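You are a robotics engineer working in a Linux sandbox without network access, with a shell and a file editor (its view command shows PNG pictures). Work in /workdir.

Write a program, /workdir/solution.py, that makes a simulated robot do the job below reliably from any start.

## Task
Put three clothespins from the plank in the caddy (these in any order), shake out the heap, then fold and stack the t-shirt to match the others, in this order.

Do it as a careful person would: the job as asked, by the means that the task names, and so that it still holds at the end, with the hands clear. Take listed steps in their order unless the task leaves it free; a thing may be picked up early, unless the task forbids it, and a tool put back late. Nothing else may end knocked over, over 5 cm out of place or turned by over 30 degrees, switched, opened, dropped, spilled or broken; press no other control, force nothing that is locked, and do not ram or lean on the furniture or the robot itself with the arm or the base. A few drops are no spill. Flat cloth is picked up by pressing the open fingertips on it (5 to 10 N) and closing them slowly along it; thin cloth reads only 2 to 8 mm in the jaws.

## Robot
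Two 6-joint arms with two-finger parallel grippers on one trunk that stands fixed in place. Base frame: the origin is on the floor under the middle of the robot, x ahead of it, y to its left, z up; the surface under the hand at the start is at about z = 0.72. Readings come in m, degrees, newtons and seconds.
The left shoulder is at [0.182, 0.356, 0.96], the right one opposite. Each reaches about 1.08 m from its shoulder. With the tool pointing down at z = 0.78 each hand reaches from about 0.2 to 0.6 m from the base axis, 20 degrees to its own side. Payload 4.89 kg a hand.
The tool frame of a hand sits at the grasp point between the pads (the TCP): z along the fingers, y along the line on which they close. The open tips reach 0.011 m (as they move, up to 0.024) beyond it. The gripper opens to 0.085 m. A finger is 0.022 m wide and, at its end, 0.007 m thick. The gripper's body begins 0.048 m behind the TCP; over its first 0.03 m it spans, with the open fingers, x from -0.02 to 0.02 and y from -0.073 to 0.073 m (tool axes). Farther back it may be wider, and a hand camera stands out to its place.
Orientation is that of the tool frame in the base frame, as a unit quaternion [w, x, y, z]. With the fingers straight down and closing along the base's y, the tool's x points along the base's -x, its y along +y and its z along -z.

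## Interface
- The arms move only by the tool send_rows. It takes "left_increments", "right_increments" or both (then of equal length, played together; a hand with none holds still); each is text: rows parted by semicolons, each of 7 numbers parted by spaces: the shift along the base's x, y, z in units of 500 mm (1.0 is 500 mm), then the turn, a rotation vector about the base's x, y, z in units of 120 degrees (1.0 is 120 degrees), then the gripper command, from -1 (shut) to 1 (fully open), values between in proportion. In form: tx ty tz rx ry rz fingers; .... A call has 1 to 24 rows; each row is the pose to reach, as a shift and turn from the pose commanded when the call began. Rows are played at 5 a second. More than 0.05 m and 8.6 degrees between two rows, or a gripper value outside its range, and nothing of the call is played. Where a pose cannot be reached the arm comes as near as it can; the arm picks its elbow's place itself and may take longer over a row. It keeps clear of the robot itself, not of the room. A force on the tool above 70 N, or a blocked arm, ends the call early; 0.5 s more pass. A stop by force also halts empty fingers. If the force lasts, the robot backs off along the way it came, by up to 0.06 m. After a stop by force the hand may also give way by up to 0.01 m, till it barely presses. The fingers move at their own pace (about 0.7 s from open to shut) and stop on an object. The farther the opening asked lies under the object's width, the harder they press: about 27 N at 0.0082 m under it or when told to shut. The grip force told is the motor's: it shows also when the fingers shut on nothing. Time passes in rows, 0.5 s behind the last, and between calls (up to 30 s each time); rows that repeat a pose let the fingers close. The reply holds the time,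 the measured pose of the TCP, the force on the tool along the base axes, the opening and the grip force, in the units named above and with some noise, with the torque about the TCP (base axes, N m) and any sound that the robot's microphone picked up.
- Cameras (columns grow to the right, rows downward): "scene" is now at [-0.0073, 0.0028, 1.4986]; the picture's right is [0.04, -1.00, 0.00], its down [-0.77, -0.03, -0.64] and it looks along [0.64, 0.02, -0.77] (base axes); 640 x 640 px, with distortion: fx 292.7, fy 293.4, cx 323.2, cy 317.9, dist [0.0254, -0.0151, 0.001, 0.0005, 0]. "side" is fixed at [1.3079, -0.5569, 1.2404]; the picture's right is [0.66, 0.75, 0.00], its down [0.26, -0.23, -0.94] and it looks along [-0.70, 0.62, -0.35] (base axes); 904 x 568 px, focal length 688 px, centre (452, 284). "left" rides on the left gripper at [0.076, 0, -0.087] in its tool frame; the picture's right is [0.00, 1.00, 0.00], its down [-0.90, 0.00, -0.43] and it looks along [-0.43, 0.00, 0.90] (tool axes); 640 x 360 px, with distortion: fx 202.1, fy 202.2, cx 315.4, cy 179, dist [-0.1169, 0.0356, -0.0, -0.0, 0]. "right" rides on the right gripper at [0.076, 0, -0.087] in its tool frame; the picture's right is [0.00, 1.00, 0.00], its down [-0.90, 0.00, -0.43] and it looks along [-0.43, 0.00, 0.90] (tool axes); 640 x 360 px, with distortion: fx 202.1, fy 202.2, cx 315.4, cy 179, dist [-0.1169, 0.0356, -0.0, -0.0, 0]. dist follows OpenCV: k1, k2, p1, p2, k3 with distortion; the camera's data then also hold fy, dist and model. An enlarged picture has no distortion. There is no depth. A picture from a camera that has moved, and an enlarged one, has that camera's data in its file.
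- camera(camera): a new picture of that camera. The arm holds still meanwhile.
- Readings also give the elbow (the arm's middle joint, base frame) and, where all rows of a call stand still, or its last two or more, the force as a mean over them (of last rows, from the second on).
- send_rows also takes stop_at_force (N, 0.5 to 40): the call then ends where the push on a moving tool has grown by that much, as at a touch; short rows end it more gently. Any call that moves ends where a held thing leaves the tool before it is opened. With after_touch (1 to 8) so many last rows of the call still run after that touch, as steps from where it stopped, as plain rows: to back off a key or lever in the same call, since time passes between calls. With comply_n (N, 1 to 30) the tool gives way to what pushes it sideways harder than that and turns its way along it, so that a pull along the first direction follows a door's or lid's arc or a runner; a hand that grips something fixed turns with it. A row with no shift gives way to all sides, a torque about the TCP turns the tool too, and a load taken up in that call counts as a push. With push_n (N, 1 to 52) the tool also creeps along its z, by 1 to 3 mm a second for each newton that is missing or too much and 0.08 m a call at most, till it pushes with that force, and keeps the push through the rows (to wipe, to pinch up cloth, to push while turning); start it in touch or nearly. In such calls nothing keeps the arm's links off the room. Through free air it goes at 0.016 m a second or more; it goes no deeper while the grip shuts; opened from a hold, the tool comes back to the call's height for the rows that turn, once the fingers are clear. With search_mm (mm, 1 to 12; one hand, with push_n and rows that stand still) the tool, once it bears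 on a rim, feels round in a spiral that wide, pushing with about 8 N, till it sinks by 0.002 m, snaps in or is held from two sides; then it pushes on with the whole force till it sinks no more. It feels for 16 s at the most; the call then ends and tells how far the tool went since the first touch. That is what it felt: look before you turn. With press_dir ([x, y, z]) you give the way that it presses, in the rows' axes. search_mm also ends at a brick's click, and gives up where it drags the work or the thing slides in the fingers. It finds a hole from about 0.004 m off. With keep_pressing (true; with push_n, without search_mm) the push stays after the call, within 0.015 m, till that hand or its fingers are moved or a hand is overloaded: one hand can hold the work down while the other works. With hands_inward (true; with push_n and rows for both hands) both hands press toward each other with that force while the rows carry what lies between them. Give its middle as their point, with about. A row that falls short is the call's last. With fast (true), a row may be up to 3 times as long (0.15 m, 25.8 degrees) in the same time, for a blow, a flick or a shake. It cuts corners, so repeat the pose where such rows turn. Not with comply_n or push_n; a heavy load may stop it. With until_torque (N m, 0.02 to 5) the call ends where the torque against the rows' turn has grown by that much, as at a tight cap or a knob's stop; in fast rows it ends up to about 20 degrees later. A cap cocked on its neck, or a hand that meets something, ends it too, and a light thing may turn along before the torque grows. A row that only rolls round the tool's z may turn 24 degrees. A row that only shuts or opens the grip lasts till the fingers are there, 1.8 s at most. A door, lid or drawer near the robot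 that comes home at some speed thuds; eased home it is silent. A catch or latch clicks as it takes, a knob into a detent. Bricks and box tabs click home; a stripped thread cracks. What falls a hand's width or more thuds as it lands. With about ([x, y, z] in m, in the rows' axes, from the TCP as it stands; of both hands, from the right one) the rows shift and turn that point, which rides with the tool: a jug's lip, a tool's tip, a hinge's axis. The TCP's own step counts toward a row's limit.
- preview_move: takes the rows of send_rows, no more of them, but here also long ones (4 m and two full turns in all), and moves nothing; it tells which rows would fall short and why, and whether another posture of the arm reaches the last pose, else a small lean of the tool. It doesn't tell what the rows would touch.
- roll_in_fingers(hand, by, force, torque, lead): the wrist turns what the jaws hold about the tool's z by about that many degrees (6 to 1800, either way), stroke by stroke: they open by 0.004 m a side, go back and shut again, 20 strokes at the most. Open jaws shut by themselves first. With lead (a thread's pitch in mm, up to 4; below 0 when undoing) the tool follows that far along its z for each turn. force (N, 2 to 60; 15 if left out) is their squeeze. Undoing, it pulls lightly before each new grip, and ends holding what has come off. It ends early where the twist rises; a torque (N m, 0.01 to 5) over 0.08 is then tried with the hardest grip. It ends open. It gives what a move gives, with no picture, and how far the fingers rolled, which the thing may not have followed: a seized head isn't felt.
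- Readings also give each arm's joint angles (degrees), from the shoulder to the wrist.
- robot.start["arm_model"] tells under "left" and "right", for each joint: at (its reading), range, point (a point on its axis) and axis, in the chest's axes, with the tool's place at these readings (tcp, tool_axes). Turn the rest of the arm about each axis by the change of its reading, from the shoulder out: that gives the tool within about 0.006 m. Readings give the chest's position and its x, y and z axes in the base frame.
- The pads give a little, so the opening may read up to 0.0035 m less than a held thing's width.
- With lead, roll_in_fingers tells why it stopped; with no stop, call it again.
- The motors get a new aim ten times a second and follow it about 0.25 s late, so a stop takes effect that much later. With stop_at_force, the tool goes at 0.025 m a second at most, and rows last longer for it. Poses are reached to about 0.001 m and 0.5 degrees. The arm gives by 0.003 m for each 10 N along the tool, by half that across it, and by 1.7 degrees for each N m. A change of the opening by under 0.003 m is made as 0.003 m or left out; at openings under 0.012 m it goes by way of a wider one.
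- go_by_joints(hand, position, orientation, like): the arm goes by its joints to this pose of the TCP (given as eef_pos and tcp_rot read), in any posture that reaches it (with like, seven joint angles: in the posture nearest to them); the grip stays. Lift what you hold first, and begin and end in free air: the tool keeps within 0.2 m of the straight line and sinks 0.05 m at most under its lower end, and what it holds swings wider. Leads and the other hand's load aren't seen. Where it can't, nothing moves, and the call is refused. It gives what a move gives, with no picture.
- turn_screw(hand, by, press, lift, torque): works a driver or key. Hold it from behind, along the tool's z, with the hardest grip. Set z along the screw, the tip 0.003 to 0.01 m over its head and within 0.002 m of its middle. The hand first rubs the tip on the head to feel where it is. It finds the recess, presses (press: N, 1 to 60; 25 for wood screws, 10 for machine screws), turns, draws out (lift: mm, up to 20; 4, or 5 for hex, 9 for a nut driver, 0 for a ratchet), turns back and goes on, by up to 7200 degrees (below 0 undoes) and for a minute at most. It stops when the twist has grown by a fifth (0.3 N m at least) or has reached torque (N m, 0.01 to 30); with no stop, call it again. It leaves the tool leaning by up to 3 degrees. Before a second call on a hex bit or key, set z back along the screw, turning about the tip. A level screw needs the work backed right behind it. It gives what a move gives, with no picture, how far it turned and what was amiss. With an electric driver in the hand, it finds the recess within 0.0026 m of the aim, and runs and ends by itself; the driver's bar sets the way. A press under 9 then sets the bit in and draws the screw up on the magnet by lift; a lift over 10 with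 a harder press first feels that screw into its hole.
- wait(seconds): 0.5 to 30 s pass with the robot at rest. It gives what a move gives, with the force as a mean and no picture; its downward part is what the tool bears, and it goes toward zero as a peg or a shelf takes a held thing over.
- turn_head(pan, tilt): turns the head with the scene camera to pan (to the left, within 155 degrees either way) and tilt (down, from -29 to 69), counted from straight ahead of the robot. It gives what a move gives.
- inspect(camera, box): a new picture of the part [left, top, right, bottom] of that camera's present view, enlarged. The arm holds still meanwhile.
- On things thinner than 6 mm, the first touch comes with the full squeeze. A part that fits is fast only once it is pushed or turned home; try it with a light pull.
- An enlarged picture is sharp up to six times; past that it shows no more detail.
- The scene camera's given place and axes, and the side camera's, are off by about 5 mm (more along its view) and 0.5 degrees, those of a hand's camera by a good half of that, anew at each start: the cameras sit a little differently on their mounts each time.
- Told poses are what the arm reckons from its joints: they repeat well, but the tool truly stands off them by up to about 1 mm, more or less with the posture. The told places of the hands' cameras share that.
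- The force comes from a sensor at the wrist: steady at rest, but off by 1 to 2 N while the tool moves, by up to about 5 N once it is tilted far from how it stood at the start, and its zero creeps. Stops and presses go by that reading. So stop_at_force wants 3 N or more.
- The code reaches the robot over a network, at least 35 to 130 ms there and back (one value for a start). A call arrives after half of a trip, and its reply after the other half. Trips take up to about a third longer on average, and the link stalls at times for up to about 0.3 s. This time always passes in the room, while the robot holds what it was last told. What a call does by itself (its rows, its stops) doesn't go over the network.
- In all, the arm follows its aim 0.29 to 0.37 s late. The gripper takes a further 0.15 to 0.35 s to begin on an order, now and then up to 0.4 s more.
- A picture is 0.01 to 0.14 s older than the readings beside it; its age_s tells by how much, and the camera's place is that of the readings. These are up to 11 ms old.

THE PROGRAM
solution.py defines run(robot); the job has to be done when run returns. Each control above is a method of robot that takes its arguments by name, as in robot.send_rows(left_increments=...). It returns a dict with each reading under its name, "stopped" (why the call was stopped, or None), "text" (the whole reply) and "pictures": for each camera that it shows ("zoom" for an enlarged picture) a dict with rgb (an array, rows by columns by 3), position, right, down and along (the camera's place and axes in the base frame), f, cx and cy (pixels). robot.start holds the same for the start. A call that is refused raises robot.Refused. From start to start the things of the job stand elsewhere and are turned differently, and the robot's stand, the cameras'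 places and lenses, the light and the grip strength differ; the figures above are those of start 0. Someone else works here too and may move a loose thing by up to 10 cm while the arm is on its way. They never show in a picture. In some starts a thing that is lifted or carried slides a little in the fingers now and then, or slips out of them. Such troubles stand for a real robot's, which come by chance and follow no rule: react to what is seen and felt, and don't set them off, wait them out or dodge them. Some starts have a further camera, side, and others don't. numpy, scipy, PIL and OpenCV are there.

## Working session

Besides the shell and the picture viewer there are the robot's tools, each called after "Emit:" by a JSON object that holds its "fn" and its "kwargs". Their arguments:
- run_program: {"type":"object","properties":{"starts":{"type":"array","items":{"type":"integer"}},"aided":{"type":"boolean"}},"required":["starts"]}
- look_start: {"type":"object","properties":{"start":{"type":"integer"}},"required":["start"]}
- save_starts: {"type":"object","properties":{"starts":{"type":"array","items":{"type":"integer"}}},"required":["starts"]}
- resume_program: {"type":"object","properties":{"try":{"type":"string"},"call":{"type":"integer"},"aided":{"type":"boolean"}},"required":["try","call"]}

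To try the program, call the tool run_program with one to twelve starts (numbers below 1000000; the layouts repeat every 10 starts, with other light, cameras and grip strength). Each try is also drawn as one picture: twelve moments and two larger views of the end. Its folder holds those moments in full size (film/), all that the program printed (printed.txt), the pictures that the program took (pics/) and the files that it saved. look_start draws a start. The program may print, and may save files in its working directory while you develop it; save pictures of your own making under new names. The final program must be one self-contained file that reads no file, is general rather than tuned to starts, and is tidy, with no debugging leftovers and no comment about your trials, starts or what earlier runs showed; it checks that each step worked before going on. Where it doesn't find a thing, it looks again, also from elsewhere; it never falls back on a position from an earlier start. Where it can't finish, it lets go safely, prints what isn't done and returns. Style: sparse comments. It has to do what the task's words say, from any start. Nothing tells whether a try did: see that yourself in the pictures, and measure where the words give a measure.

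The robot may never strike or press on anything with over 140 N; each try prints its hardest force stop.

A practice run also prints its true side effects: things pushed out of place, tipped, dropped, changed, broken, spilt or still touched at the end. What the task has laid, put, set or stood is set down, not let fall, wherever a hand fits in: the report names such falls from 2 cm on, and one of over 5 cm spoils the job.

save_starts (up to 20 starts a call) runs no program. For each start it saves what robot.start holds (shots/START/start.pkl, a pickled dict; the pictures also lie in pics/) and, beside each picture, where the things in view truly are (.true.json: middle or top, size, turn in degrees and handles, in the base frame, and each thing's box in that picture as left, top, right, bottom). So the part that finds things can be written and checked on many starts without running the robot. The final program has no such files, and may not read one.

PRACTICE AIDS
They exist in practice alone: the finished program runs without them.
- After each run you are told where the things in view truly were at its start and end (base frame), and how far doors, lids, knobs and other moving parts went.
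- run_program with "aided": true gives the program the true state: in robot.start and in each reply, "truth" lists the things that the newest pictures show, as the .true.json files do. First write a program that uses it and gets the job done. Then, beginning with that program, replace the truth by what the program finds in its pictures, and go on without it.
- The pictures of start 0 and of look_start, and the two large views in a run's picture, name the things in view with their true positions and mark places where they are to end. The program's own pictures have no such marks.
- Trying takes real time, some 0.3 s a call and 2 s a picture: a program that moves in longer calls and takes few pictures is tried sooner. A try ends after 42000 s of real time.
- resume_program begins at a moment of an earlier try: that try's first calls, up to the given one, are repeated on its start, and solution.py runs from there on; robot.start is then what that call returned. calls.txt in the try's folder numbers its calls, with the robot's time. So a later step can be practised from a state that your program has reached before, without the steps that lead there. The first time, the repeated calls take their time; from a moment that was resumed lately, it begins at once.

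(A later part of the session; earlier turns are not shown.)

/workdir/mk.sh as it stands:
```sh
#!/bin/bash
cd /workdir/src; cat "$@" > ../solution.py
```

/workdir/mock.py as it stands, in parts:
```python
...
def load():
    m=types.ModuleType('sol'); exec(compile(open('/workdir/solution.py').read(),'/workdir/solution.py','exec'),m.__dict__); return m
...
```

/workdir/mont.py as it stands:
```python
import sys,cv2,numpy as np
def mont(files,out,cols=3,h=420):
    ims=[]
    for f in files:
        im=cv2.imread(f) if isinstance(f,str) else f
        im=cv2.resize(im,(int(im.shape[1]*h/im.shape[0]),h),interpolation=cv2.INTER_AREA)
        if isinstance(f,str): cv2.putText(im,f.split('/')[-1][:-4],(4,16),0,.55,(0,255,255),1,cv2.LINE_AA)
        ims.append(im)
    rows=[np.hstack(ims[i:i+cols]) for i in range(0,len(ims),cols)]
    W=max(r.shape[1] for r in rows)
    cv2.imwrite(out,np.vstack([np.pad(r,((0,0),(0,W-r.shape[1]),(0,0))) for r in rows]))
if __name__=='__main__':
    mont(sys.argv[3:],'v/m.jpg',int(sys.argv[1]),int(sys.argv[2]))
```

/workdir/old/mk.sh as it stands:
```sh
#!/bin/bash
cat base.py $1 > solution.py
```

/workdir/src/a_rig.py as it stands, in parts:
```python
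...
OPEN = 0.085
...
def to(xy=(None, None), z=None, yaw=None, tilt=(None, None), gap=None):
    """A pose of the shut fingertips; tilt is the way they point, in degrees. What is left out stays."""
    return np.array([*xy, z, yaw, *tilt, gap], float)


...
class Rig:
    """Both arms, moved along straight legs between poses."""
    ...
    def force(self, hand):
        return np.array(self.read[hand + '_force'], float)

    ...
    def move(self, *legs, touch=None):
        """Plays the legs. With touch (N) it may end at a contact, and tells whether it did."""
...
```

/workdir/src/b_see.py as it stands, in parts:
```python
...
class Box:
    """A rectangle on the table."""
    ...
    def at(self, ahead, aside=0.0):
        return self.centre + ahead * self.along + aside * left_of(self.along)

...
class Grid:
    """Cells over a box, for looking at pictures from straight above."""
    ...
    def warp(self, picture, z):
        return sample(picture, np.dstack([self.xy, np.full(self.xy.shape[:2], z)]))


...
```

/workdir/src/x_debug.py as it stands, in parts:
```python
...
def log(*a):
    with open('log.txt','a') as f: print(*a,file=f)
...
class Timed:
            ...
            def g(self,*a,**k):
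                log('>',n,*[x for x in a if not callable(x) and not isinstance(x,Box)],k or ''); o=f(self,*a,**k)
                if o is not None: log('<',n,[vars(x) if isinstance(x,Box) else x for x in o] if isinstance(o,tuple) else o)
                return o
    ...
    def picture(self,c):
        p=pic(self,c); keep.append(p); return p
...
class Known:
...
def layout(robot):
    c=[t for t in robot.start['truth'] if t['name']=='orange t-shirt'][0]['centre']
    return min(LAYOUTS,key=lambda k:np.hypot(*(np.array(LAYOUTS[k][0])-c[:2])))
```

```bash
cd /workdir; ls runs/006_start8 runs/006_start8/pics | head -150; cat runs/006_start8/log.txt | cut -c1-220 | tail -90
```

```text
runs/006_start8:
calls.txt
d01_see.jpg
d02_see.jpg
d03_taut.jpg
d04_see.jpg
d05_taut.jpg
d06_see.jpg
d07_side.jpg
d08_see.jpg
d09_flat.jpg
d10_see.jpg
d11_flat.jpg
d12_see.jpg
d13_see.jpg
d14_strip.jpg
d15_see.jpg
d16_folded.jpg
d17_carry.jpg
d18_laid.jpg
d19_done.jpg
d99_top.jpg
film
film.png
log.txt
pics
printed.txt
solution.py

runs/006_start8/pics:
000_left.json
000_left.png
000_right.json
000_right.png
000_scene.json
000_scene.png
000_side.json
000_side.png
004_right.json
004_right.png
011_left.json
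011_left.png
020_scene.json
020_scene.png
021_zoom.json
021_zoom.png
025_right.json
025_right.png
032_scene.json
032_scene.png
033_zoom.json
033_zoom.png
034_scene.json
034_scene.png
038_left.json
038_left.png
039_right.json
039_right.png
040_scene.json
040_scene.png
041_zoom.json
041_zoom.png
048_left.json
048_left.png
049_right.json
049_right.png
050_scene.json
050_scene.png
051_zoom.json
051_zoom.png
058_left.json
058_left.png
059_right.json
059_right.png
060_scene.json
060_scene.png
061_zoom.json
061_zoom.png
067_left.json
067_left.png
068_right.json
068_right.png
074_left.json
074_left.png
075_right.json
075_right.png
076_scene.json
076_scene.png
077_zoom.json
077_zoom.png
082_left.json
082_left.png
083_right.json
083_right.png
084_scene.json
084_scene.png
085_zoom.json
085_zoom.png
093_scene.json
093_scene.png
094_zoom.json
094_zoom.png
096_scene.json
096_scene.png
097_zoom.json
097_zoom.png
099_scene.json
099_scene.png
100_zoom.json
100_zoom.png
101_left.json
101_left.png
see 8 ('left', 'right') area 0.280 ink 0.00009
   truth {'centre': [0.635, -0.002, 0.726], 'corners': [[0.339, -0.273, 0.725], [0.875, -0.238, 0.728], [0.949, 0.127, 0.722], [0.356, 0.203, 0.74]], 'top_z': 0.757, 'own_corners': [[0.339, -0.273, 0.725], [0.406, 0.155,
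  [39 came w2 t90.5+0.0] 
  [40 insp w2 t90.5+0.0] 
snap 9 flat
   truth {'centre': [0.635, -0.002, 0.726], 'corners': [[0.339, -0.273, 0.725], [0.875, -0.238, 0.728], [0.949, 0.127, 0.722], [0.356, 0.203, 0.74]], 'top_z': 0.757, 'own_corners': [[0.339, -0.273, 0.725], [0.406, 0.155,
> flat_frame 
< flat_frame [{'centre': array([ 0.334, -0.021]), 'along': array([0.999, 0.04 ]), 'length': np.float64(0.5994696913668204), 'width': np.float64(0.46403540000000043)}, 0.941712498664856]
> lay_by_hem 
> hem_corners 
< hem_corners [{'centre': array([ 0.329, -0.018]), 'along': array([1., 0.]), 'length': 0, 'width': 0.475}, {'left': (array([0.348, 0.171]), array([1., 0.])), 'right': (array([ 0.333, -0.246]), array([1., 0.]))}]
> hem_corners 
< hem_corners [{'centre': array([ 0.329, -0.018]), 'along': array([1., 0.]), 'length': 0, 'width': 0.475}, {'left': (array([0.348, 0.171]), array([1., 0.])), 'right': (array([ 0.333, -0.246]), array([1., 0.]))}]
> pinch {'left': (array([0.348, 0.171]), array([1., 0.])), 'right': (array([ 0.333, -0.246]), array([1., 0.]))} {'depth': 0.002, 'slack': 30, 'yaws': {'left': np.float64(-90.0), 'right': np.float64(90.0)}}
  [41 send w132 t90.5+6.0] rows 14 l [0.384 0.17  0.747] F[-4.4  0.4 22.5] g0.0038/36 r [ 0.369 -0.245  0.748] F[0.9 0.2 3.7] g0.0038/36
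< pinch True
  [42 send w172 t96.5+4.4] rows 17 l [0.741 0.184 1.543] F[ 2.4 -1.   0.5] g0.0038/35 r [ 0.741 -0.246  1.545] F[-0.3  1.8  1.1] g0.0038/35
  [43 send w316 t100.9+5.5] rows 23 l [0.36  0.181 0.759] F[ 0.8 -0.4  0.7] g0.0038/36 r [ 0.359 -0.245  0.759] F[0.3 0.1 0.2] g0.0038/36
  [44 send w86 t106.4+3.2] rows 7 l [0.68  0.158 1.164] F[ 0.1  0.1 -0.1] g0.0851/0 r [ 0.68  -0.222  1.164] F[-0.2  0.4 -0.1] g0.0851/0
  [45 came w2 t109.6+0.0] 
  [46 came w1 t109.6+0.0] 
see 10 ('left', 'right') area 0.278 ink 0.00000
   truth {'centre': [0.623, 0.009, 0.727], 'corners': [[0.337, -0.27, 0.724], [0.864, -0.227, 0.726], [0.934, 0.149, 0.722], [0.338, 0.208, 0.731]], 'top_z': 0.763, 'own_corners': [[0.337, -0.27, 0.724], [0.39, 0.168, 0.
  [47 came w2 t109.6+0.0] 
  [48 insp w2 t109.6+0.0] 
snap 11 flat
   truth {'centre': [0.623, 0.009, 0.727], 'corners': [[0.337, -0.27, 0.724], [0.864, -0.227, 0.726], [0.934, 0.149, 0.722], [0.338, 0.208, 0.731]], 'top_z': 0.763, 'own_corners': [[0.337, -0.27, 0.724], [0.39, 0.168, 0.
> flat_frame 
< flat_frame [{'centre': array([ 0.323, -0.021]), 'along': array([0.996, 0.086]), 'length': np.float64(0.6022947690758141), 'width': np.float64(0.46967906546755356)}, 0.953639566898346]
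> fold_in {'left': (array([0.343, 0.204]), array([ 0.086, -0.996])), 'right': (array([ 0.382, -0.245]), array([-0.086,  0.996]))} 
> pinch {'left': (array([0.343, 0.204]), array([ 0.086, -0.996])), 'right': (array([ 0.382, -0.245]), array([-0.086,  0.996]))} {'slack': 10}
  [49 send w138 t109.6+6.2] rows 14 l [0.347 0.168 0.748] F[-3.9 -0.8 28.1] g0.0038/36 r [ 0.379 -0.208  0.749] F[0.5 0.2 7.2] g0.0038/36
< pinch True
  [50 send w177 t115.8+6.3] rows 22 l [0.34  0.231 0.904] F[0.1 0.3 0.6] g0.0406/0 r [ 0.384 -0.266  0.904] F[0.1 0.4 0.7] g0.0397/0
  [51 send w7 t122.1+2.1] rows 5 l [0.645 0.197 1.044] F[0.3 0.  0.1] g0.0851/0 r [ 0.678 -0.181  1.044] F[0.1 0.1 0.4] g0.0848/0
  [52 came w1 t124.2+0.0] 
  [53 came w1 t124.2+0.0] 
see 12 ('left', 'right') area 0.236 ink 0.00012
   truth {'centre': [0.619, 0.006, 0.729], 'corners': [[0.845, -0.225, 0.726], [0.933, 0.148, 0.722], [0.36, 0.152, 0.737], [0.303, -0.156, 0.741]], 'top_z': 0.77, 'own_corners': [[0.292, -0.119, 0.729], [0.379, 0.143, 0
> fold_in {'left': (array([0.734, 0.266]), array([ 0.086, -0.996])), 'right': (array([ 0.756, -0.253]), array([-0.086,  0.996]))} 
> pinch {'left': (array([0.734, 0.266]), array([ 0.086, -0.996])), 'right': (array([ 0.756, -0.253]), array([-0.086,  0.996]))} {'slack': 10}
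  [54 send w145 t124.2+5.6] rows 15 l [0.737 0.231 0.749] F[-0.7  2.1 11.6] g0.0032/35 r [ 0.753 -0.216  0.748] F[ 0.4  1.  10. ] g0.0038/36
< pinch True
  [55 send w211 t129.8+7.8] rows 24 l [0.734 0.267 0.903] F[ 0.  -0.2  0.8] g0.0400/0 r [ 0.753 -0.235  0.904] F[-0.2 -0.3  0.5] g0.0400/0
  [56 send w6 t137.6+1.8] rows 5 l [0.645 0.199 1.044] F[ 0.2 -0.2 -0.2] g0.0848/0 r [ 0.677 -0.181  1.045] F[0.  0.2 0.5] g0.0851/0
  [57 came w1 t139.4+0.0] 
  [58 came w1 t139.4+0.0] 
see 13 ('left', 'right') area 0.191 ink 0.00005
   truth {'centre': [0.618, 0.015, 0.731], 'corners': [[0.336, -0.189, 0.73], [0.904, -0.09, 0.737], [0.933, 0.148, 0.722], [0.328, 0.123, 0.729]], 'top_z': 0.769, 'own_corners': [[0.291, -0.119, 0.73], [0.379, 0.143, 0.
  [59 came w2 t139.4+0.0] 
  [60 insp w2 t139.4+0.0] 
snap 14 strip
   truth {'centre': [0.618, 0.015, 0.731], 'corners': [[0.336, -0.189, 0.73], [0.904, -0.09, 0.737], [0.933, 0.148, 0.722], [0.328, 0.123, 0.729]], 'top_z': 0.769, 'own_corners': [[0.291, -0.119, 0.73], [0.379, 0.143, 0.
> fold_up 
> pinch {'left': (array([0.305, 0.104]), array([0.996, 0.086])), 'right': (array([ 0.302, -0.128]), array([0.996, 0.086]))} {'depth': 0.002, 'slack': 0, 'yaws': {'left': np.float64(-85.05260365775322), 'right': np.float6
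  [61 send w310 t139.4+9.1] rows 14 l [0.341 0.107 0.75 ] F[-6.1 -0.6 22.3] g0.0045/6 r [ 0.338 -0.124  0.749] F[-1.5  1.1 13.5] g0.0035/36
< pinch True
  [62 send w133 t148.5+3.9] rows 11 l [0.75  0.142 0.783] F[-0.3 -0.2  0.3] g0.0029/36 r [ 0.793 -0.085  0.783] F[-0.2  0.1  1.1] g0.0035/36
  [63 send w68 t152.4+3.1] rows 5 l [0.804 0.212 1.044] F[-0.1 -0.2  0.3] g0.0851/0 r [ 0.837 -0.167  1.044] F[0.2 0.3 0.2] g0.0848/0
  [64 came w2 t155.5+0.0] 
  [65 came w1 t155.5+0.0] 
see 15 ('left', 'right') area 0.113 ink 0.00003
   truth {'centre': [0.709, 0.023, 0.736], 'corners': [[0.583, -0.159, 0.75], [0.895, -0.097, 0.739], [0.929, 0.152, 0.722], [0.569, 0.177, 0.75]], 'top_z': 0.799, 'own_corners': [[0.79, -0.08, 0.769], [0.698, 0.175, 0.7
  [66 came w2 t155.5+0.0] 
  [67 insp w2 t155.5+0.0] 
snap 16 folded
   truth {'centre': [0.709, 0.023, 0.736], 'corners': [[0.583, -0.159, 0.75], [0.895, -0.097, 0.739], [0.929, 0.152, 0.722], [0.569, 0.177, 0.75]], 'top_z': 0.799, 'own_corners': [[0.79, -0.08, 0.769], [0.698, 0.175, 0.7
  [68 turn w3 t155.5+2.1] 
> stack 
  [69 send w6 t157.6+2.5] rows 4 r [ 0.501 -0.39   1.174] F[-0.4  0.1  0.5] g0.0848/0
> pinch {'left': (array([0.555, 0.005]), array([0.996, 0.086]))} {'depth': 0.002, 'jaw': 0.06, 'slack': 25, 'yaws': {'left': np.float64(-85.05260365775322)}}
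  [70 send w99 t160.1+4.5] rows 13 l [0.606 0.009 0.748] F[-0.9 -0.2 11.6] g0.0080/24
< pinch True
  [71 send w210 t164.6+6.5] rows 24 l [0.716 0.757 1.201] F[-0.2 -0.2 -1.1] g0.0077/23
  [72 send w67 t171.1+2.4] rows 3 l [0.715 0.758 1.202] F[ 0.3  0.  -1.2] g0.0077/23
  [73 came w6 t173.5+0.0] 
  [74 insp w6 t173.5+0.0] 
snap 17 carry
   truth {'centre': [0.713, 0.755, 1.004], 'corners': [[0.747, 0.644, 1.03], [0.791, 0.816, 0.896], [0.673, 0.881, 0.992], [0.629, 0.678, 1.106]], 'top_z': 1.203, 'own_corners': [[0.75, 0.691, 0.905], [0.79, 0.811, 0.877
  [75 send w139 t173.5+4.4] rows 17 l [1.054 0.715 0.823] F[ 0.9  0.2 -0.3] g0.0070/22
  [76 came w7 t177.9+0.0] 
  [77 insp w7 t177.9+0.0] 
snap 18 laid
   truth {'centre': [0.919, 0.75, 0.797], 'corners': [[1.026, 0.594, 0.81], [1.076, 0.764, 0.813], [0.761, 0.893, 0.75], [0.712, 0.806, 0.745]], 'top_z': 0.841, 'own_corners': [[0.826, 0.668, 0.782], [0.833, 0.825, 0.775
  [78 send w65 t177.9+3.2] rows 7 l [0.864 0.731 1.143] F[ 0.6 -0.5  0.7] g0.0851/0
  [79 came w2 t181.1+0.0] 
  [80 insp w2 t181.1+0.0] 
snap 19 done
   truth {'centre': [0.918, 0.751, 0.795], 'corners': [[1.029, 0.588, 0.802], [1.087, 0.762, 0.799], [0.761, 0.893, 0.747], [0.712, 0.805, 0.743]], 'top_z': 0.834, 'own_corners': [[0.824, 0.666, 0.777], [0.833, 0.825, 0.
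  [81 came w1 t181.1+0.0] 
```

View /workdir/start0/pics/000_side.png

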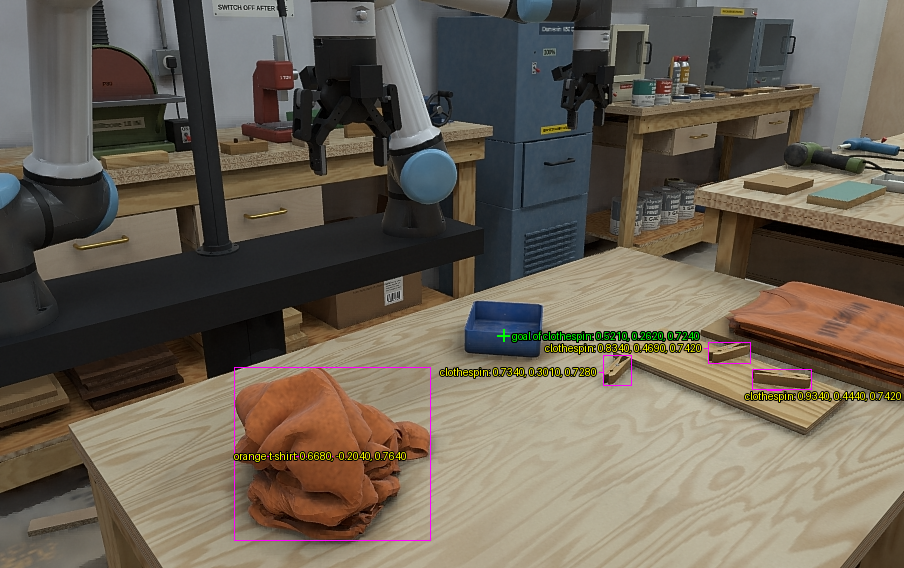

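View /workdir/start0/pics/000_scene.png

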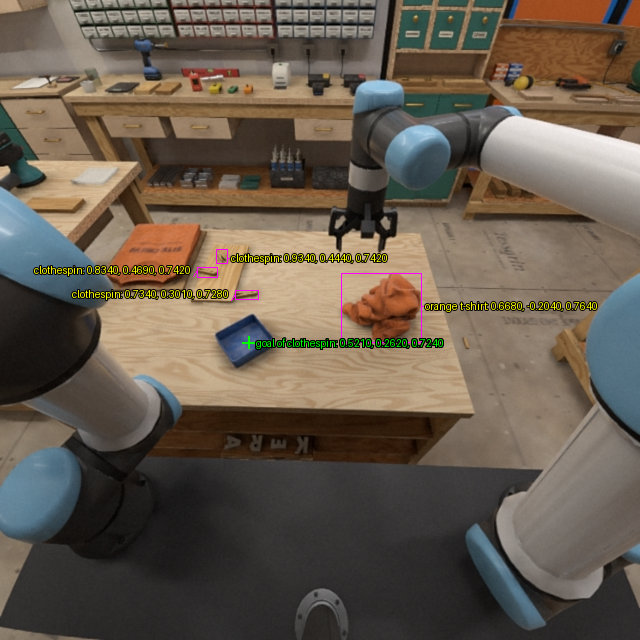

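```bash
cd /workdir; python3 mont.py 3 480 runs/006_start8/d0[3579]*.jpg runs/006_start8/d11* runs/006_start8/d14* runs/006_start8/d16* runs/006_start8/d17* runs/006_start8/d19*; cp v/m.jpg v/m1.jpg; python3 - <<'E'
import json
t=json.load(open('/workdir/shots/0/pics/000_scene.true.json'))
print(t.keys())
for x in t['things']: print(x)
E
cat runs/006_start8/printed.txt
```

```text
dict_keys(['time_s', 'things'])
{'name': 'clothespin', 'centre': [0.734, 0.301, 0.728], 'size': [0.08, 0.018, 0.016], 'yaw': -76.0, 'tilt': 0, 'foot_top_z': [0.72, 0.736], 'box': [235, 290, 258, 299]}
{'name': 'peg tub', 'top': [0.521, 0.262, 0.724], 'size': [0.124, 0.134], 'yaw': -140.0}
{'name': 'clothespin', 'centre': [0.834, 0.469, 0.742], 'size': [0.08, 0.018, 0.016], 'yaw': -104.0, 'tilt': 0, 'foot_top_z': [0.734, 0.75], 'box': [197, 267, 217, 277]}
{'name': 'clothespin', 'centre': [0.934, 0.444, 0.742], 'size': [0.08, 0.018, 0.016], 'yaw': 33.0, 'tilt': 0, 'foot_top_z': [0.734, 0.75], 'box': [216, 249, 227, 263]}
{'name': 'orange t-shirt', 'centre': [0.668, -0.204, 0.764], 'corners': [[0.64, -0.298, 0.782], [0.779, -0.234, 0.723], [0.67, -0.043, 0.727], [0.551, -0.144, 0.722]], 'top_z': 0.865, 'own_corners': [[0.751, -0.159, 0.724], [0.666, -0.226, 0.722], [0.692, -0.054, 0.732], [0.755, -0.232, 0.721]], 'lies_open': 0.12, 'neck': [0.554, -0.218, 0.724], 'box': [341, 273, 421, 342]}
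181.1
```

View /workdir/v/m1.jpg

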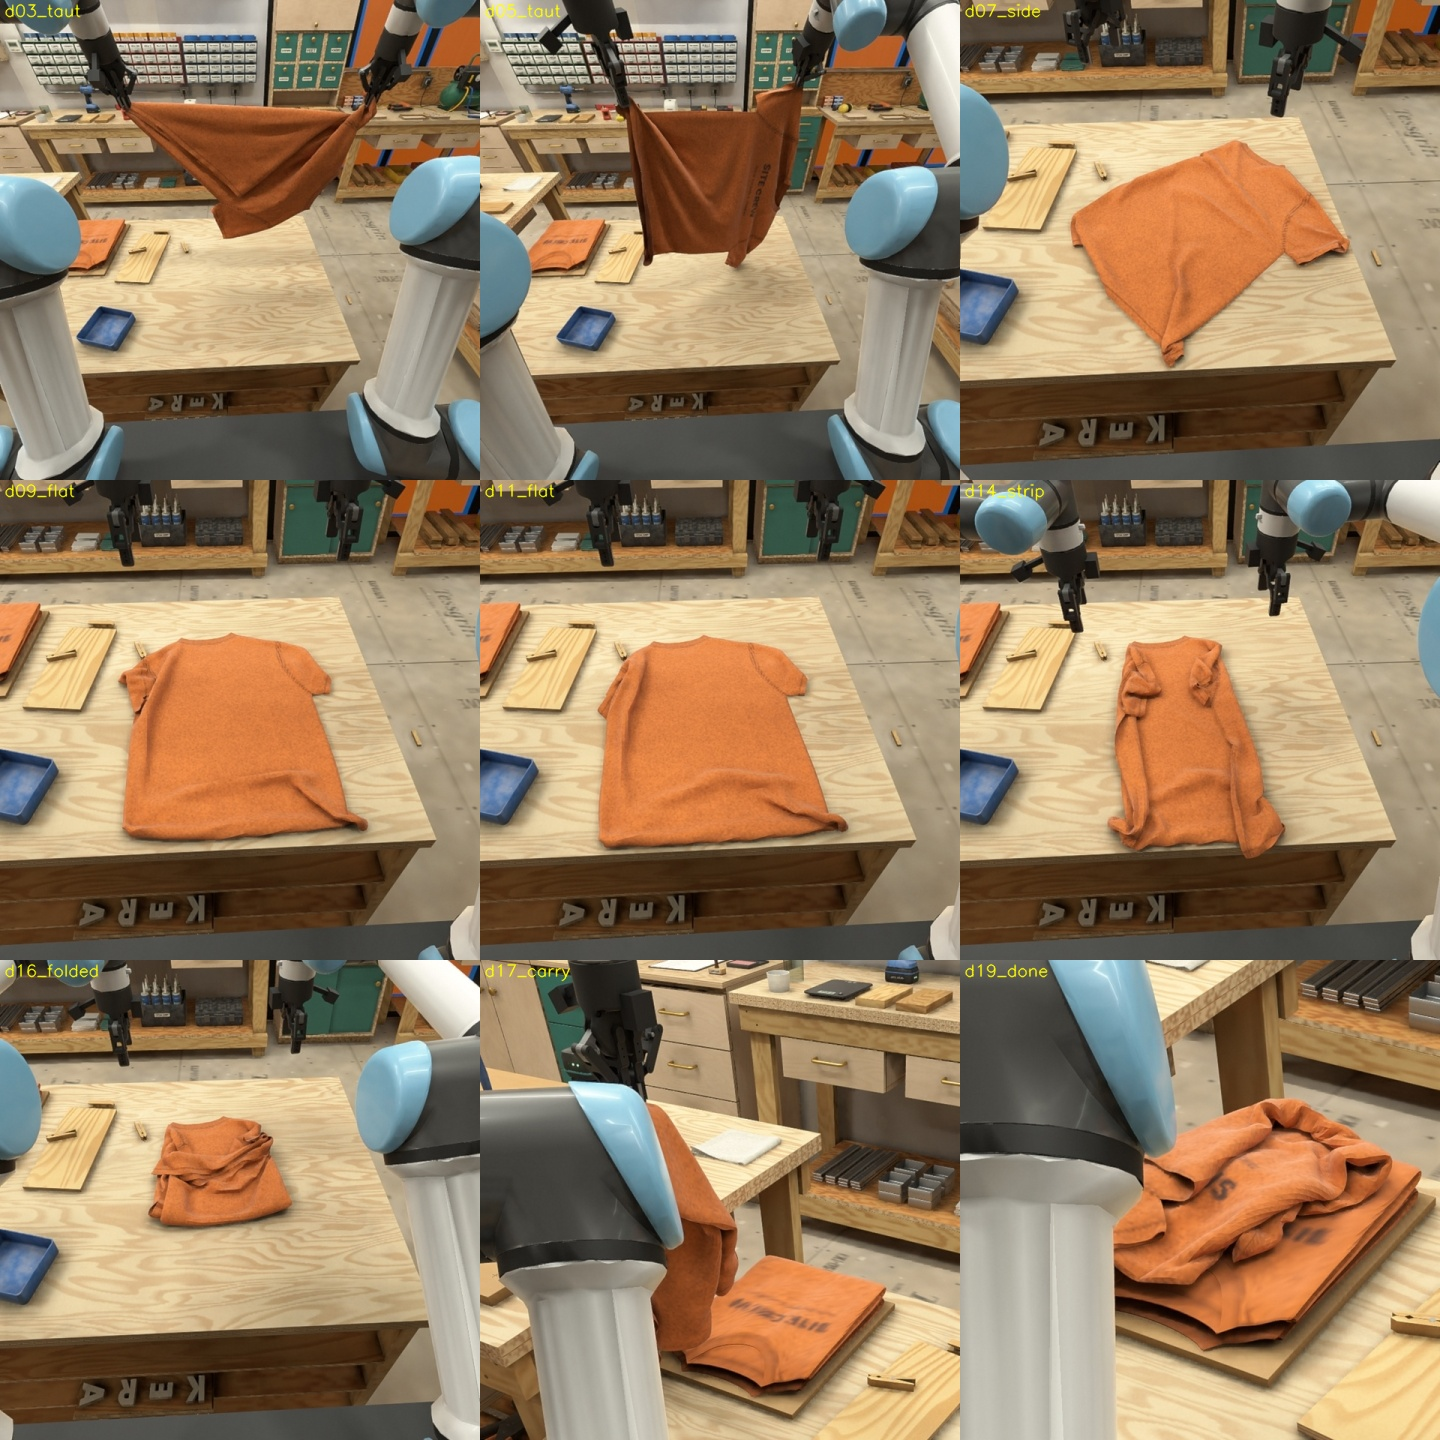

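```bash
cd /workdir; cat > src/z_exp5.py <<'E'
def run(robot):
    k=layout(robot); robot=Timed(robot); rig=Rig(robot); scene=Known(k); h='left'; P=scene.pile
    def top(tag):
        rig.move({h:to(z=1.0)},{h:to(P.at(-0.05,-0.05),1.15,0,(0,0),OPEN)})
        p=rig.picture(h); g=Grid(Box(P.at(-0.05,-0.1),(1,0),.7,.8),0.001); cv2.imwrite(tag+'.jpg',g.warp(p,0.74).astype(np.uint8)[::-1,::-1,::-1])
        for t in robot.truth: log('  ',t)
    top('t0')
    if k==1:
        a=P.at(-0.1,0.185)
        rig.move({h:to(a,0.85,0,(0,0),0)},{h:to(z=0.724),'pace':0.03})
        for i in range(4):
            log('push',rig.move({h:to(P.at(-0.1,0.165-0.012*i)),'pace':0.01},touch=25),rig.force(h))
        rig.move({h:to(a)})
        top('t1')
        a=scene.plank.at(-0.19)
        rig.move({h:to(a,0.85,90,(0,0),0)},{h:to(z=0.724),'pace':0.03})
        for i in range(3):
            log('push plank',rig.move({h:to(scene.plank.at(-0.165+0.012*i)),'pace':0.01},touch=25),rig.force(h))
        rig.move({h:to(a)})
        top('t2')
    else:
        a=P.at(-0.03,0)
        rig.move({h:to(a,0.85,0,(0,0),0)},{h:to(z=0.785),'pace':0.03})
        log('touch',rig.move({h:to(z=0.755),'pace':0.005},touch=12),rig.force(h),rig.pose[h])
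        for i in range(4):
            rig.move({h:to(P.at(-0.03-0.02*(i+1))),'pace':0.01}); log('drag',rig.force(h))
        top('t1')
E
./mk.sh a_rig.py b_see.py x_debug.py z_exp5.py
```

```text
(no output)
```

Emit:
{"fn": "run_program", "kwargs": {"starts": [1,9], "aided": true}}

```text
start 1: the program crashed; ended at 3 s after 3 calls; force stops 1, the hardest at 208 N; side effects: none; picture: runs/007_start1/film.png
truly, at the start (base frame, m): clothespin middle [0.789, 0.293, 0.742], turned 89.0 degrees; peg tub top [0.489, 0.235, 0.724], turned 23.0 degrees; clothespin middle [0.968, 0.325, 0.728], turned -77.0 degrees; clothespin middle [0.875, 0.389, 0.729], turned 176.0 degrees; orange t-shirt middle [0.589, -0.317, 0.764], its own corners (two of the hem, then the upper outer ends) [[0.677, -0.282, 0.724], [0.585, -0.339, 0.722], [0.628, -0.171, 0.732], [0.673, -0.354, 0.721]], the middle of its top edge [0.474, -0.32, 0.724], 12% lying open; plank middle [0.759, 0.293, 0.727], turned 89.0 degrees; folded orange t-shirt middle [0.838, 0.592, 0.763], turned 90.0 degrees; folded orange t-shirt middle [0.821, 0.601, 0.743], turned 87.0 degrees; caddy middle [0.489, 0.235, 0.742], turned 23.0 degrees; shirt board middle [0.83, 0.596, 0.727], turned 88.0 degrees
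truly, at the end (base frame, m): clothespin middle [0.789, 0.293, 0.742], turned 89.0 degrees; peg tub top [0.489, 0.235, 0.724], turned 23.0 degrees; clothespin middle [0.968, 0.325, 0.728], turned -77.0 degrees; clothespin middle [0.875, 0.389, 0.729], turned 176.0 degrees; orange t-shirt middle [0.589, -0.317, 0.764], its own corners (two of the hem, then the upper outer ends) [[0.677, -0.282, 0.724], [0.585, -0.339, 0.722], [0.628, -0.171, 0.732], [0.673, -0.354, 0.721]], the middle of its top edge [0.474, -0.32, 0.724], 12% lying open; painted trim middle [0.67, 0.96, 0.909], turned -90.0 degrees; folded orange t-shirt middle [0.838, 0.592, 0.763], turned 90.0 degrees; folded orange t-shirt middle [0.821, 0.601, 0.743], turned 87.0 degrees; lipping strip middle [0.9, 0.95, 0.909], turned -90.0 degrees; shirt board middle [0.83, 0.596, 0.727], turned 88.0 degrees; routing template middle [0.52, 0.96, 0.909], turned -90.0 degrees; white shop rag middle [1.15, 0.92, 0.903], its own corners [[1.222, 0.99, 0.901], [1.216, 0.991, 0.903], [1.216, 0.988, 0.904], [1.22, 0.984, 0.906]], 27% lying open
Traceback (most recent call last):
  File "solution.py", line 401, in run
    rig.move({h:to(a,0.85,0,(0,0),0)},{h:to(z=0.724),'pace':0.03})
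    ~~~~~~~~^^^^^^^^^^^^^^^^^^^^^^^^^^^^^^^^^^^^^^^^^^^^^^^^^^^^^^
  File "solution.py", line 181, in move
    raise Trouble(stopped)
<run_path>.Trouble: stopped in row 6 (left hand): the force on the tool passed its limit at 208 N (the readings are from after the stop); the commanded pose is now the measured one

start 9: the program ran to its end; ended at 12 s after 10 calls; force stops 0; side effects: none; picture: runs/007_start9/film.png
truly, at the start (base frame, m): clothespin middle [0.997, 0.338, 0.728], turned -7.0 degrees; peg tub top [0.617, 0.221, 0.734], turned -69.0 degrees; clothespin middle [0.846, 0.253, 0.742], turned -74.0 degrees; clothespin middle [0.794, 0.314, 0.742], turned 83.0 degrees; orange t-shirt middle [0.596, -0.39, 0.764], its own corners (two of the hem, then the upper outer ends) [[0.691, -0.389, 0.724], [0.584, -0.409, 0.722], [0.686, -0.268, 0.732], [0.66, -0.455, 0.721]], the middle of its top edge [0.489, -0.351, 0.724], 12% lying open; caddy middle [0.617, 0.219, 0.752], turned -69.0 degrees; plank middle [0.764, 0.318, 0.727], turned 83.0 degrees; folded orange t-shirt middle [0.812, 0.601, 0.763], turned 98.0 degrees; folded orange t-shirt middle [0.796, 0.598, 0.743], turned 96.0 degrees; shirt board middle [0.804, 0.604, 0.727], turned 97.0 degrees
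truly, at the end (base frame, m): clothespin middle [0.997, 0.338, 0.728], turned -7.0 degrees; peg tub top [0.617, 0.221, 0.734], turned -69.0 degrees; clothespin middle [0.846, 0.253, 0.742], turned -74.0 degrees; clothespin middle [0.794, 0.314, 0.742], turned 83.0 degrees; orange t-shirt middle [0.596, -0.39, 0.764], its own corners (two of the hem, then the upper outer ends) [[0.691, -0.389, 0.724], [0.584, -0.409, 0.722], [0.686, -0.268, 0.732], [0.66, -0.455, 0.721]], the middle of its top edge [0.489, -0.351, 0.724], 12% lying open; folded orange t-shirt middle [0.761, 0.595, 0.763], turned 98.0 degrees; folded orange t-shirt middle [0.746, 0.592, 0.743], turned 96.0 degrees
```

```bash
cd /workdir; cut -c1-250 runs/007_start1/log.txt; cut -c1-250 runs/007_start9/log.txt; python3 mont.py 3 560 runs/007_start1/t0.jpg runs/007_start9/t0.jpg runs/007_start9/t1.jpg; ls runs/007_start1/film
```

```text
  [1 send w5 t0.0+1.6] rows 3 l [0.788 0.543 1.173] F[-0.5  0.  -1.6] g0.0852/0
  [2 came w2 t1.6+0.0] 
   {'name': 'clothespin', 'centre': [0.789, 0.293, 0.742], 'size': [0.08, 0.018, 0.016], 'yaw': 89.0, 'tilt': 0, 'foot_top_z': [0.734, 0.75]}
   {'name': 'peg tub', 'top': [0.489, 0.235, 0.724], 'size': [0.124, 0.134], 'yaw': 23.0}
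   {'name': 'clothespin', 'centre': [0.968, 0.325, 0.728], 'size': [0.08, 0.018, 0.016], 'yaw': -77.0, 'tilt': 0, 'foot_top_z': [0.72, 0.736]}
   {'name': 'clothespin', 'centre': [0.875, 0.389, 0.729], 'size': [0.08, 0.018, 0.016], 'yaw': 176.0, 'tilt': 90, 'foot_top_z': [0.72, 0.738]}
   {'name': 'orange t-shirt', 'centre': [0.589, -0.317, 0.764], 'corners': [[0.551, -0.408, 0.782], [0.696, -0.359, 0.723], [0.607, -0.157, 0.727], [0.478, -0.246, 0.722]], 'top_z': 0.864, 'own_corners': [[0.677, -0.282, 0.724], [0.585, -0.339, 0.722
   {'name': 'folded orange t-shirt', 'centre': [0.838, 0.592, 0.763], 'size': [0.286, 0.372, 0.02], 'yaw': 90.0, 'tilt': 0, 'foot_top_z': [0.754, 0.773]}
   {'name': 'folded orange t-shirt', 'centre': [0.821, 0.601, 0.743], 'size': [0.286, 0.372, 0.02], 'yaw': 87.0, 'tilt': 0, 'foot_top_z': [0.73, 0.756]}
  [3 send w7 t1.6+1.9] rows 9 l [0.74  0.769 0.878] F[-0.3 -1.5  0.1] g0.0000/0 STOP stopped in row 6 (left hand): the force on the tool passed its limit at 208 N (the readings are from after the stop); the commanded pose is now the measured one
  [1 send w5 t0.0+1.6] rows 4 l [0.769 0.546 1.173] F[ 0.5  0.6 -0.4] g0.0853/0
  [2 came w2 t1.6+0.0] 
   {'name': 'clothespin', 'centre': [0.997, 0.338, 0.728], 'size': [0.08, 0.018, 0.016], 'yaw': -7.0, 'tilt': 0, 'foot_top_z': [0.72, 0.736]}
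   {'name': 'peg tub', 'top': [0.617, 0.221, 0.734], 'size': [0.124, 0.134], 'yaw': -69.0}
   {'name': 'clothespin', 'centre': [0.846, 0.253, 0.742], 'size': [0.08, 0.018, 0.016], 'yaw': -74.0, 'tilt': 0, 'foot_top_z': [0.734, 0.75]}
   {'name': 'clothespin', 'centre': [0.794, 0.314, 0.742], 'size': [0.08, 0.018, 0.016], 'yaw': 83.0, 'tilt': 0, 'foot_top_z': [0.734, 0.75]}
   {'name': 'orange t-shirt', 'centre': [0.596, -0.39, 0.764], 'corners': [[0.528, -0.461, 0.782], [0.681, -0.468, 0.723], [0.671, -0.248, 0.727], [0.519, -0.284, 0.722]], 'top_z': 0.865, 'own_corners': [[0.691, -0.389, 0.724], [0.584, -0.409, 0.722]
   {'name': 'folded orange t-shirt', 'centre': [0.812, 0.601, 0.763], 'size': [0.286, 0.372, 0.02], 'yaw': 98.0, 'tilt': 0, 'foot_top_z': [0.754, 0.773]}
   {'name': 'folded orange t-shirt', 'centre': [0.796, 0.598, 0.743], 'size': [0.286, 0.372, 0.02], 'yaw': 96.0, 'tilt': 0, 'foot_top_z': [0.73, 0.756]}
  [3 send w7 t1.6+2.1] rows 6 l [0.782 0.597 0.809] F[ 0.  -0.1  0.1] g0.0000/19
  [4 send w14 t3.7+1.8] rows 6 l [0.782 0.597 0.794] F[-0.9 -1.   4.3] g0.0000/19 STOP stopped in row 6 (left hand): the force on the tool changed by as much as was asked; the commanded pose now lies on the row's line, as far along as the tool got
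touch True [-0.9 -1.   4.3] [ 0.782  0.597  0.77   0.    -0.115  0.229  0.   ]
  [5 send w13 t5.5+1.3] rows 3 l [0.763 0.594 0.794] F[3.9 1.5 4.5] g0.0000/18
drag [3.9 1.5 4.5]
  [6 send w9 t6.8+1.0] rows 2 l [0.744 0.591 0.794] F[4.5 0.2 4.8] g0.0000/17
drag [4.5 0.2 4.8]
  [7 send w10 t7.8+1.1] rows 2 l [0.724 0.588 0.794] F[ 4.2 -0.1  5.6] g0.0000/20
drag [ 4.2 -0.1  5.6]
  [8 send w10 t8.9+1.1] rows 2 l [0.704 0.586 0.794] F[ 3.6 -1.   5.8] g0.0000/18
drag [ 3.6 -1.   5.8]
  [9 send w12 t10.0+2.1] rows 4 l [0.768 0.544 1.172] F[ 0.1  0.2 -1.1] g0.0848/0
  [10 came w2 t12.1+0.0] 
   {'name': 'clothespin', 'centre': [0.997, 0.338, 0.728], 'size': [0.08, 0.018, 0.016], 'yaw': -7.0, 'tilt': 0, 'foot_top_z': [0.72, 0.736]}
   {'name': 'peg tub', 'top': [0.617, 0.221, 0.734], 'size': [0.124, 0.134], 'yaw': -69.0}
   {'name': 'clothespin', 'centre': [0.846, 0.253, 0.742], 'size': [0.08, 0.018, 0.016], 'yaw': -74.0, 'tilt': 0, 'foot_top_z': [0.734, 0.75]}
   {'name': 'clothespin', 'centre': [0.794, 0.314, 0.742], 'size': [0.08, 0.018, 0.016], 'yaw': 83.0, 'tilt': 0, 'foot_top_z': [0.734, 0.75]}
   {'name': 'orange t-shirt', 'centre': [0.596, -0.39, 0.764], 'corners': [[0.528, -0.461, 0.782], [0.681, -0.468, 0.723], [0.671, -0.248, 0.727], [0.519, -0.284, 0.722]], 'top_z': 0.865, 'own_corners': [[0.691, -0.389, 0.724], [0.584, -0.409, 0.722]
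   {'name': 'folded orange t-shirt', 'centre': [0.761, 0.595, 0.763], 'size': [0.286, 0.372, 0.02], 'yaw': 98.0, 'tilt': 0, 'foot_top_z': [0.754, 0.773]}
   {'name': 'folded orange t-shirt', 'centre': [0.746, 0.592, 0.743], 'size': [0.286, 0.372, 0.02], 'yaw': 96.0, 'tilt': 0, 'foot_top_z': [0.73, 0.756]}
00_0s.png
01_0s.png
02_0s.png
03_0s.png
04_0s.png
05_0s.png
06_3s.png
07_3s.png
08_3s.png
09_3s.png
10_3s.png
11_3s.png
```

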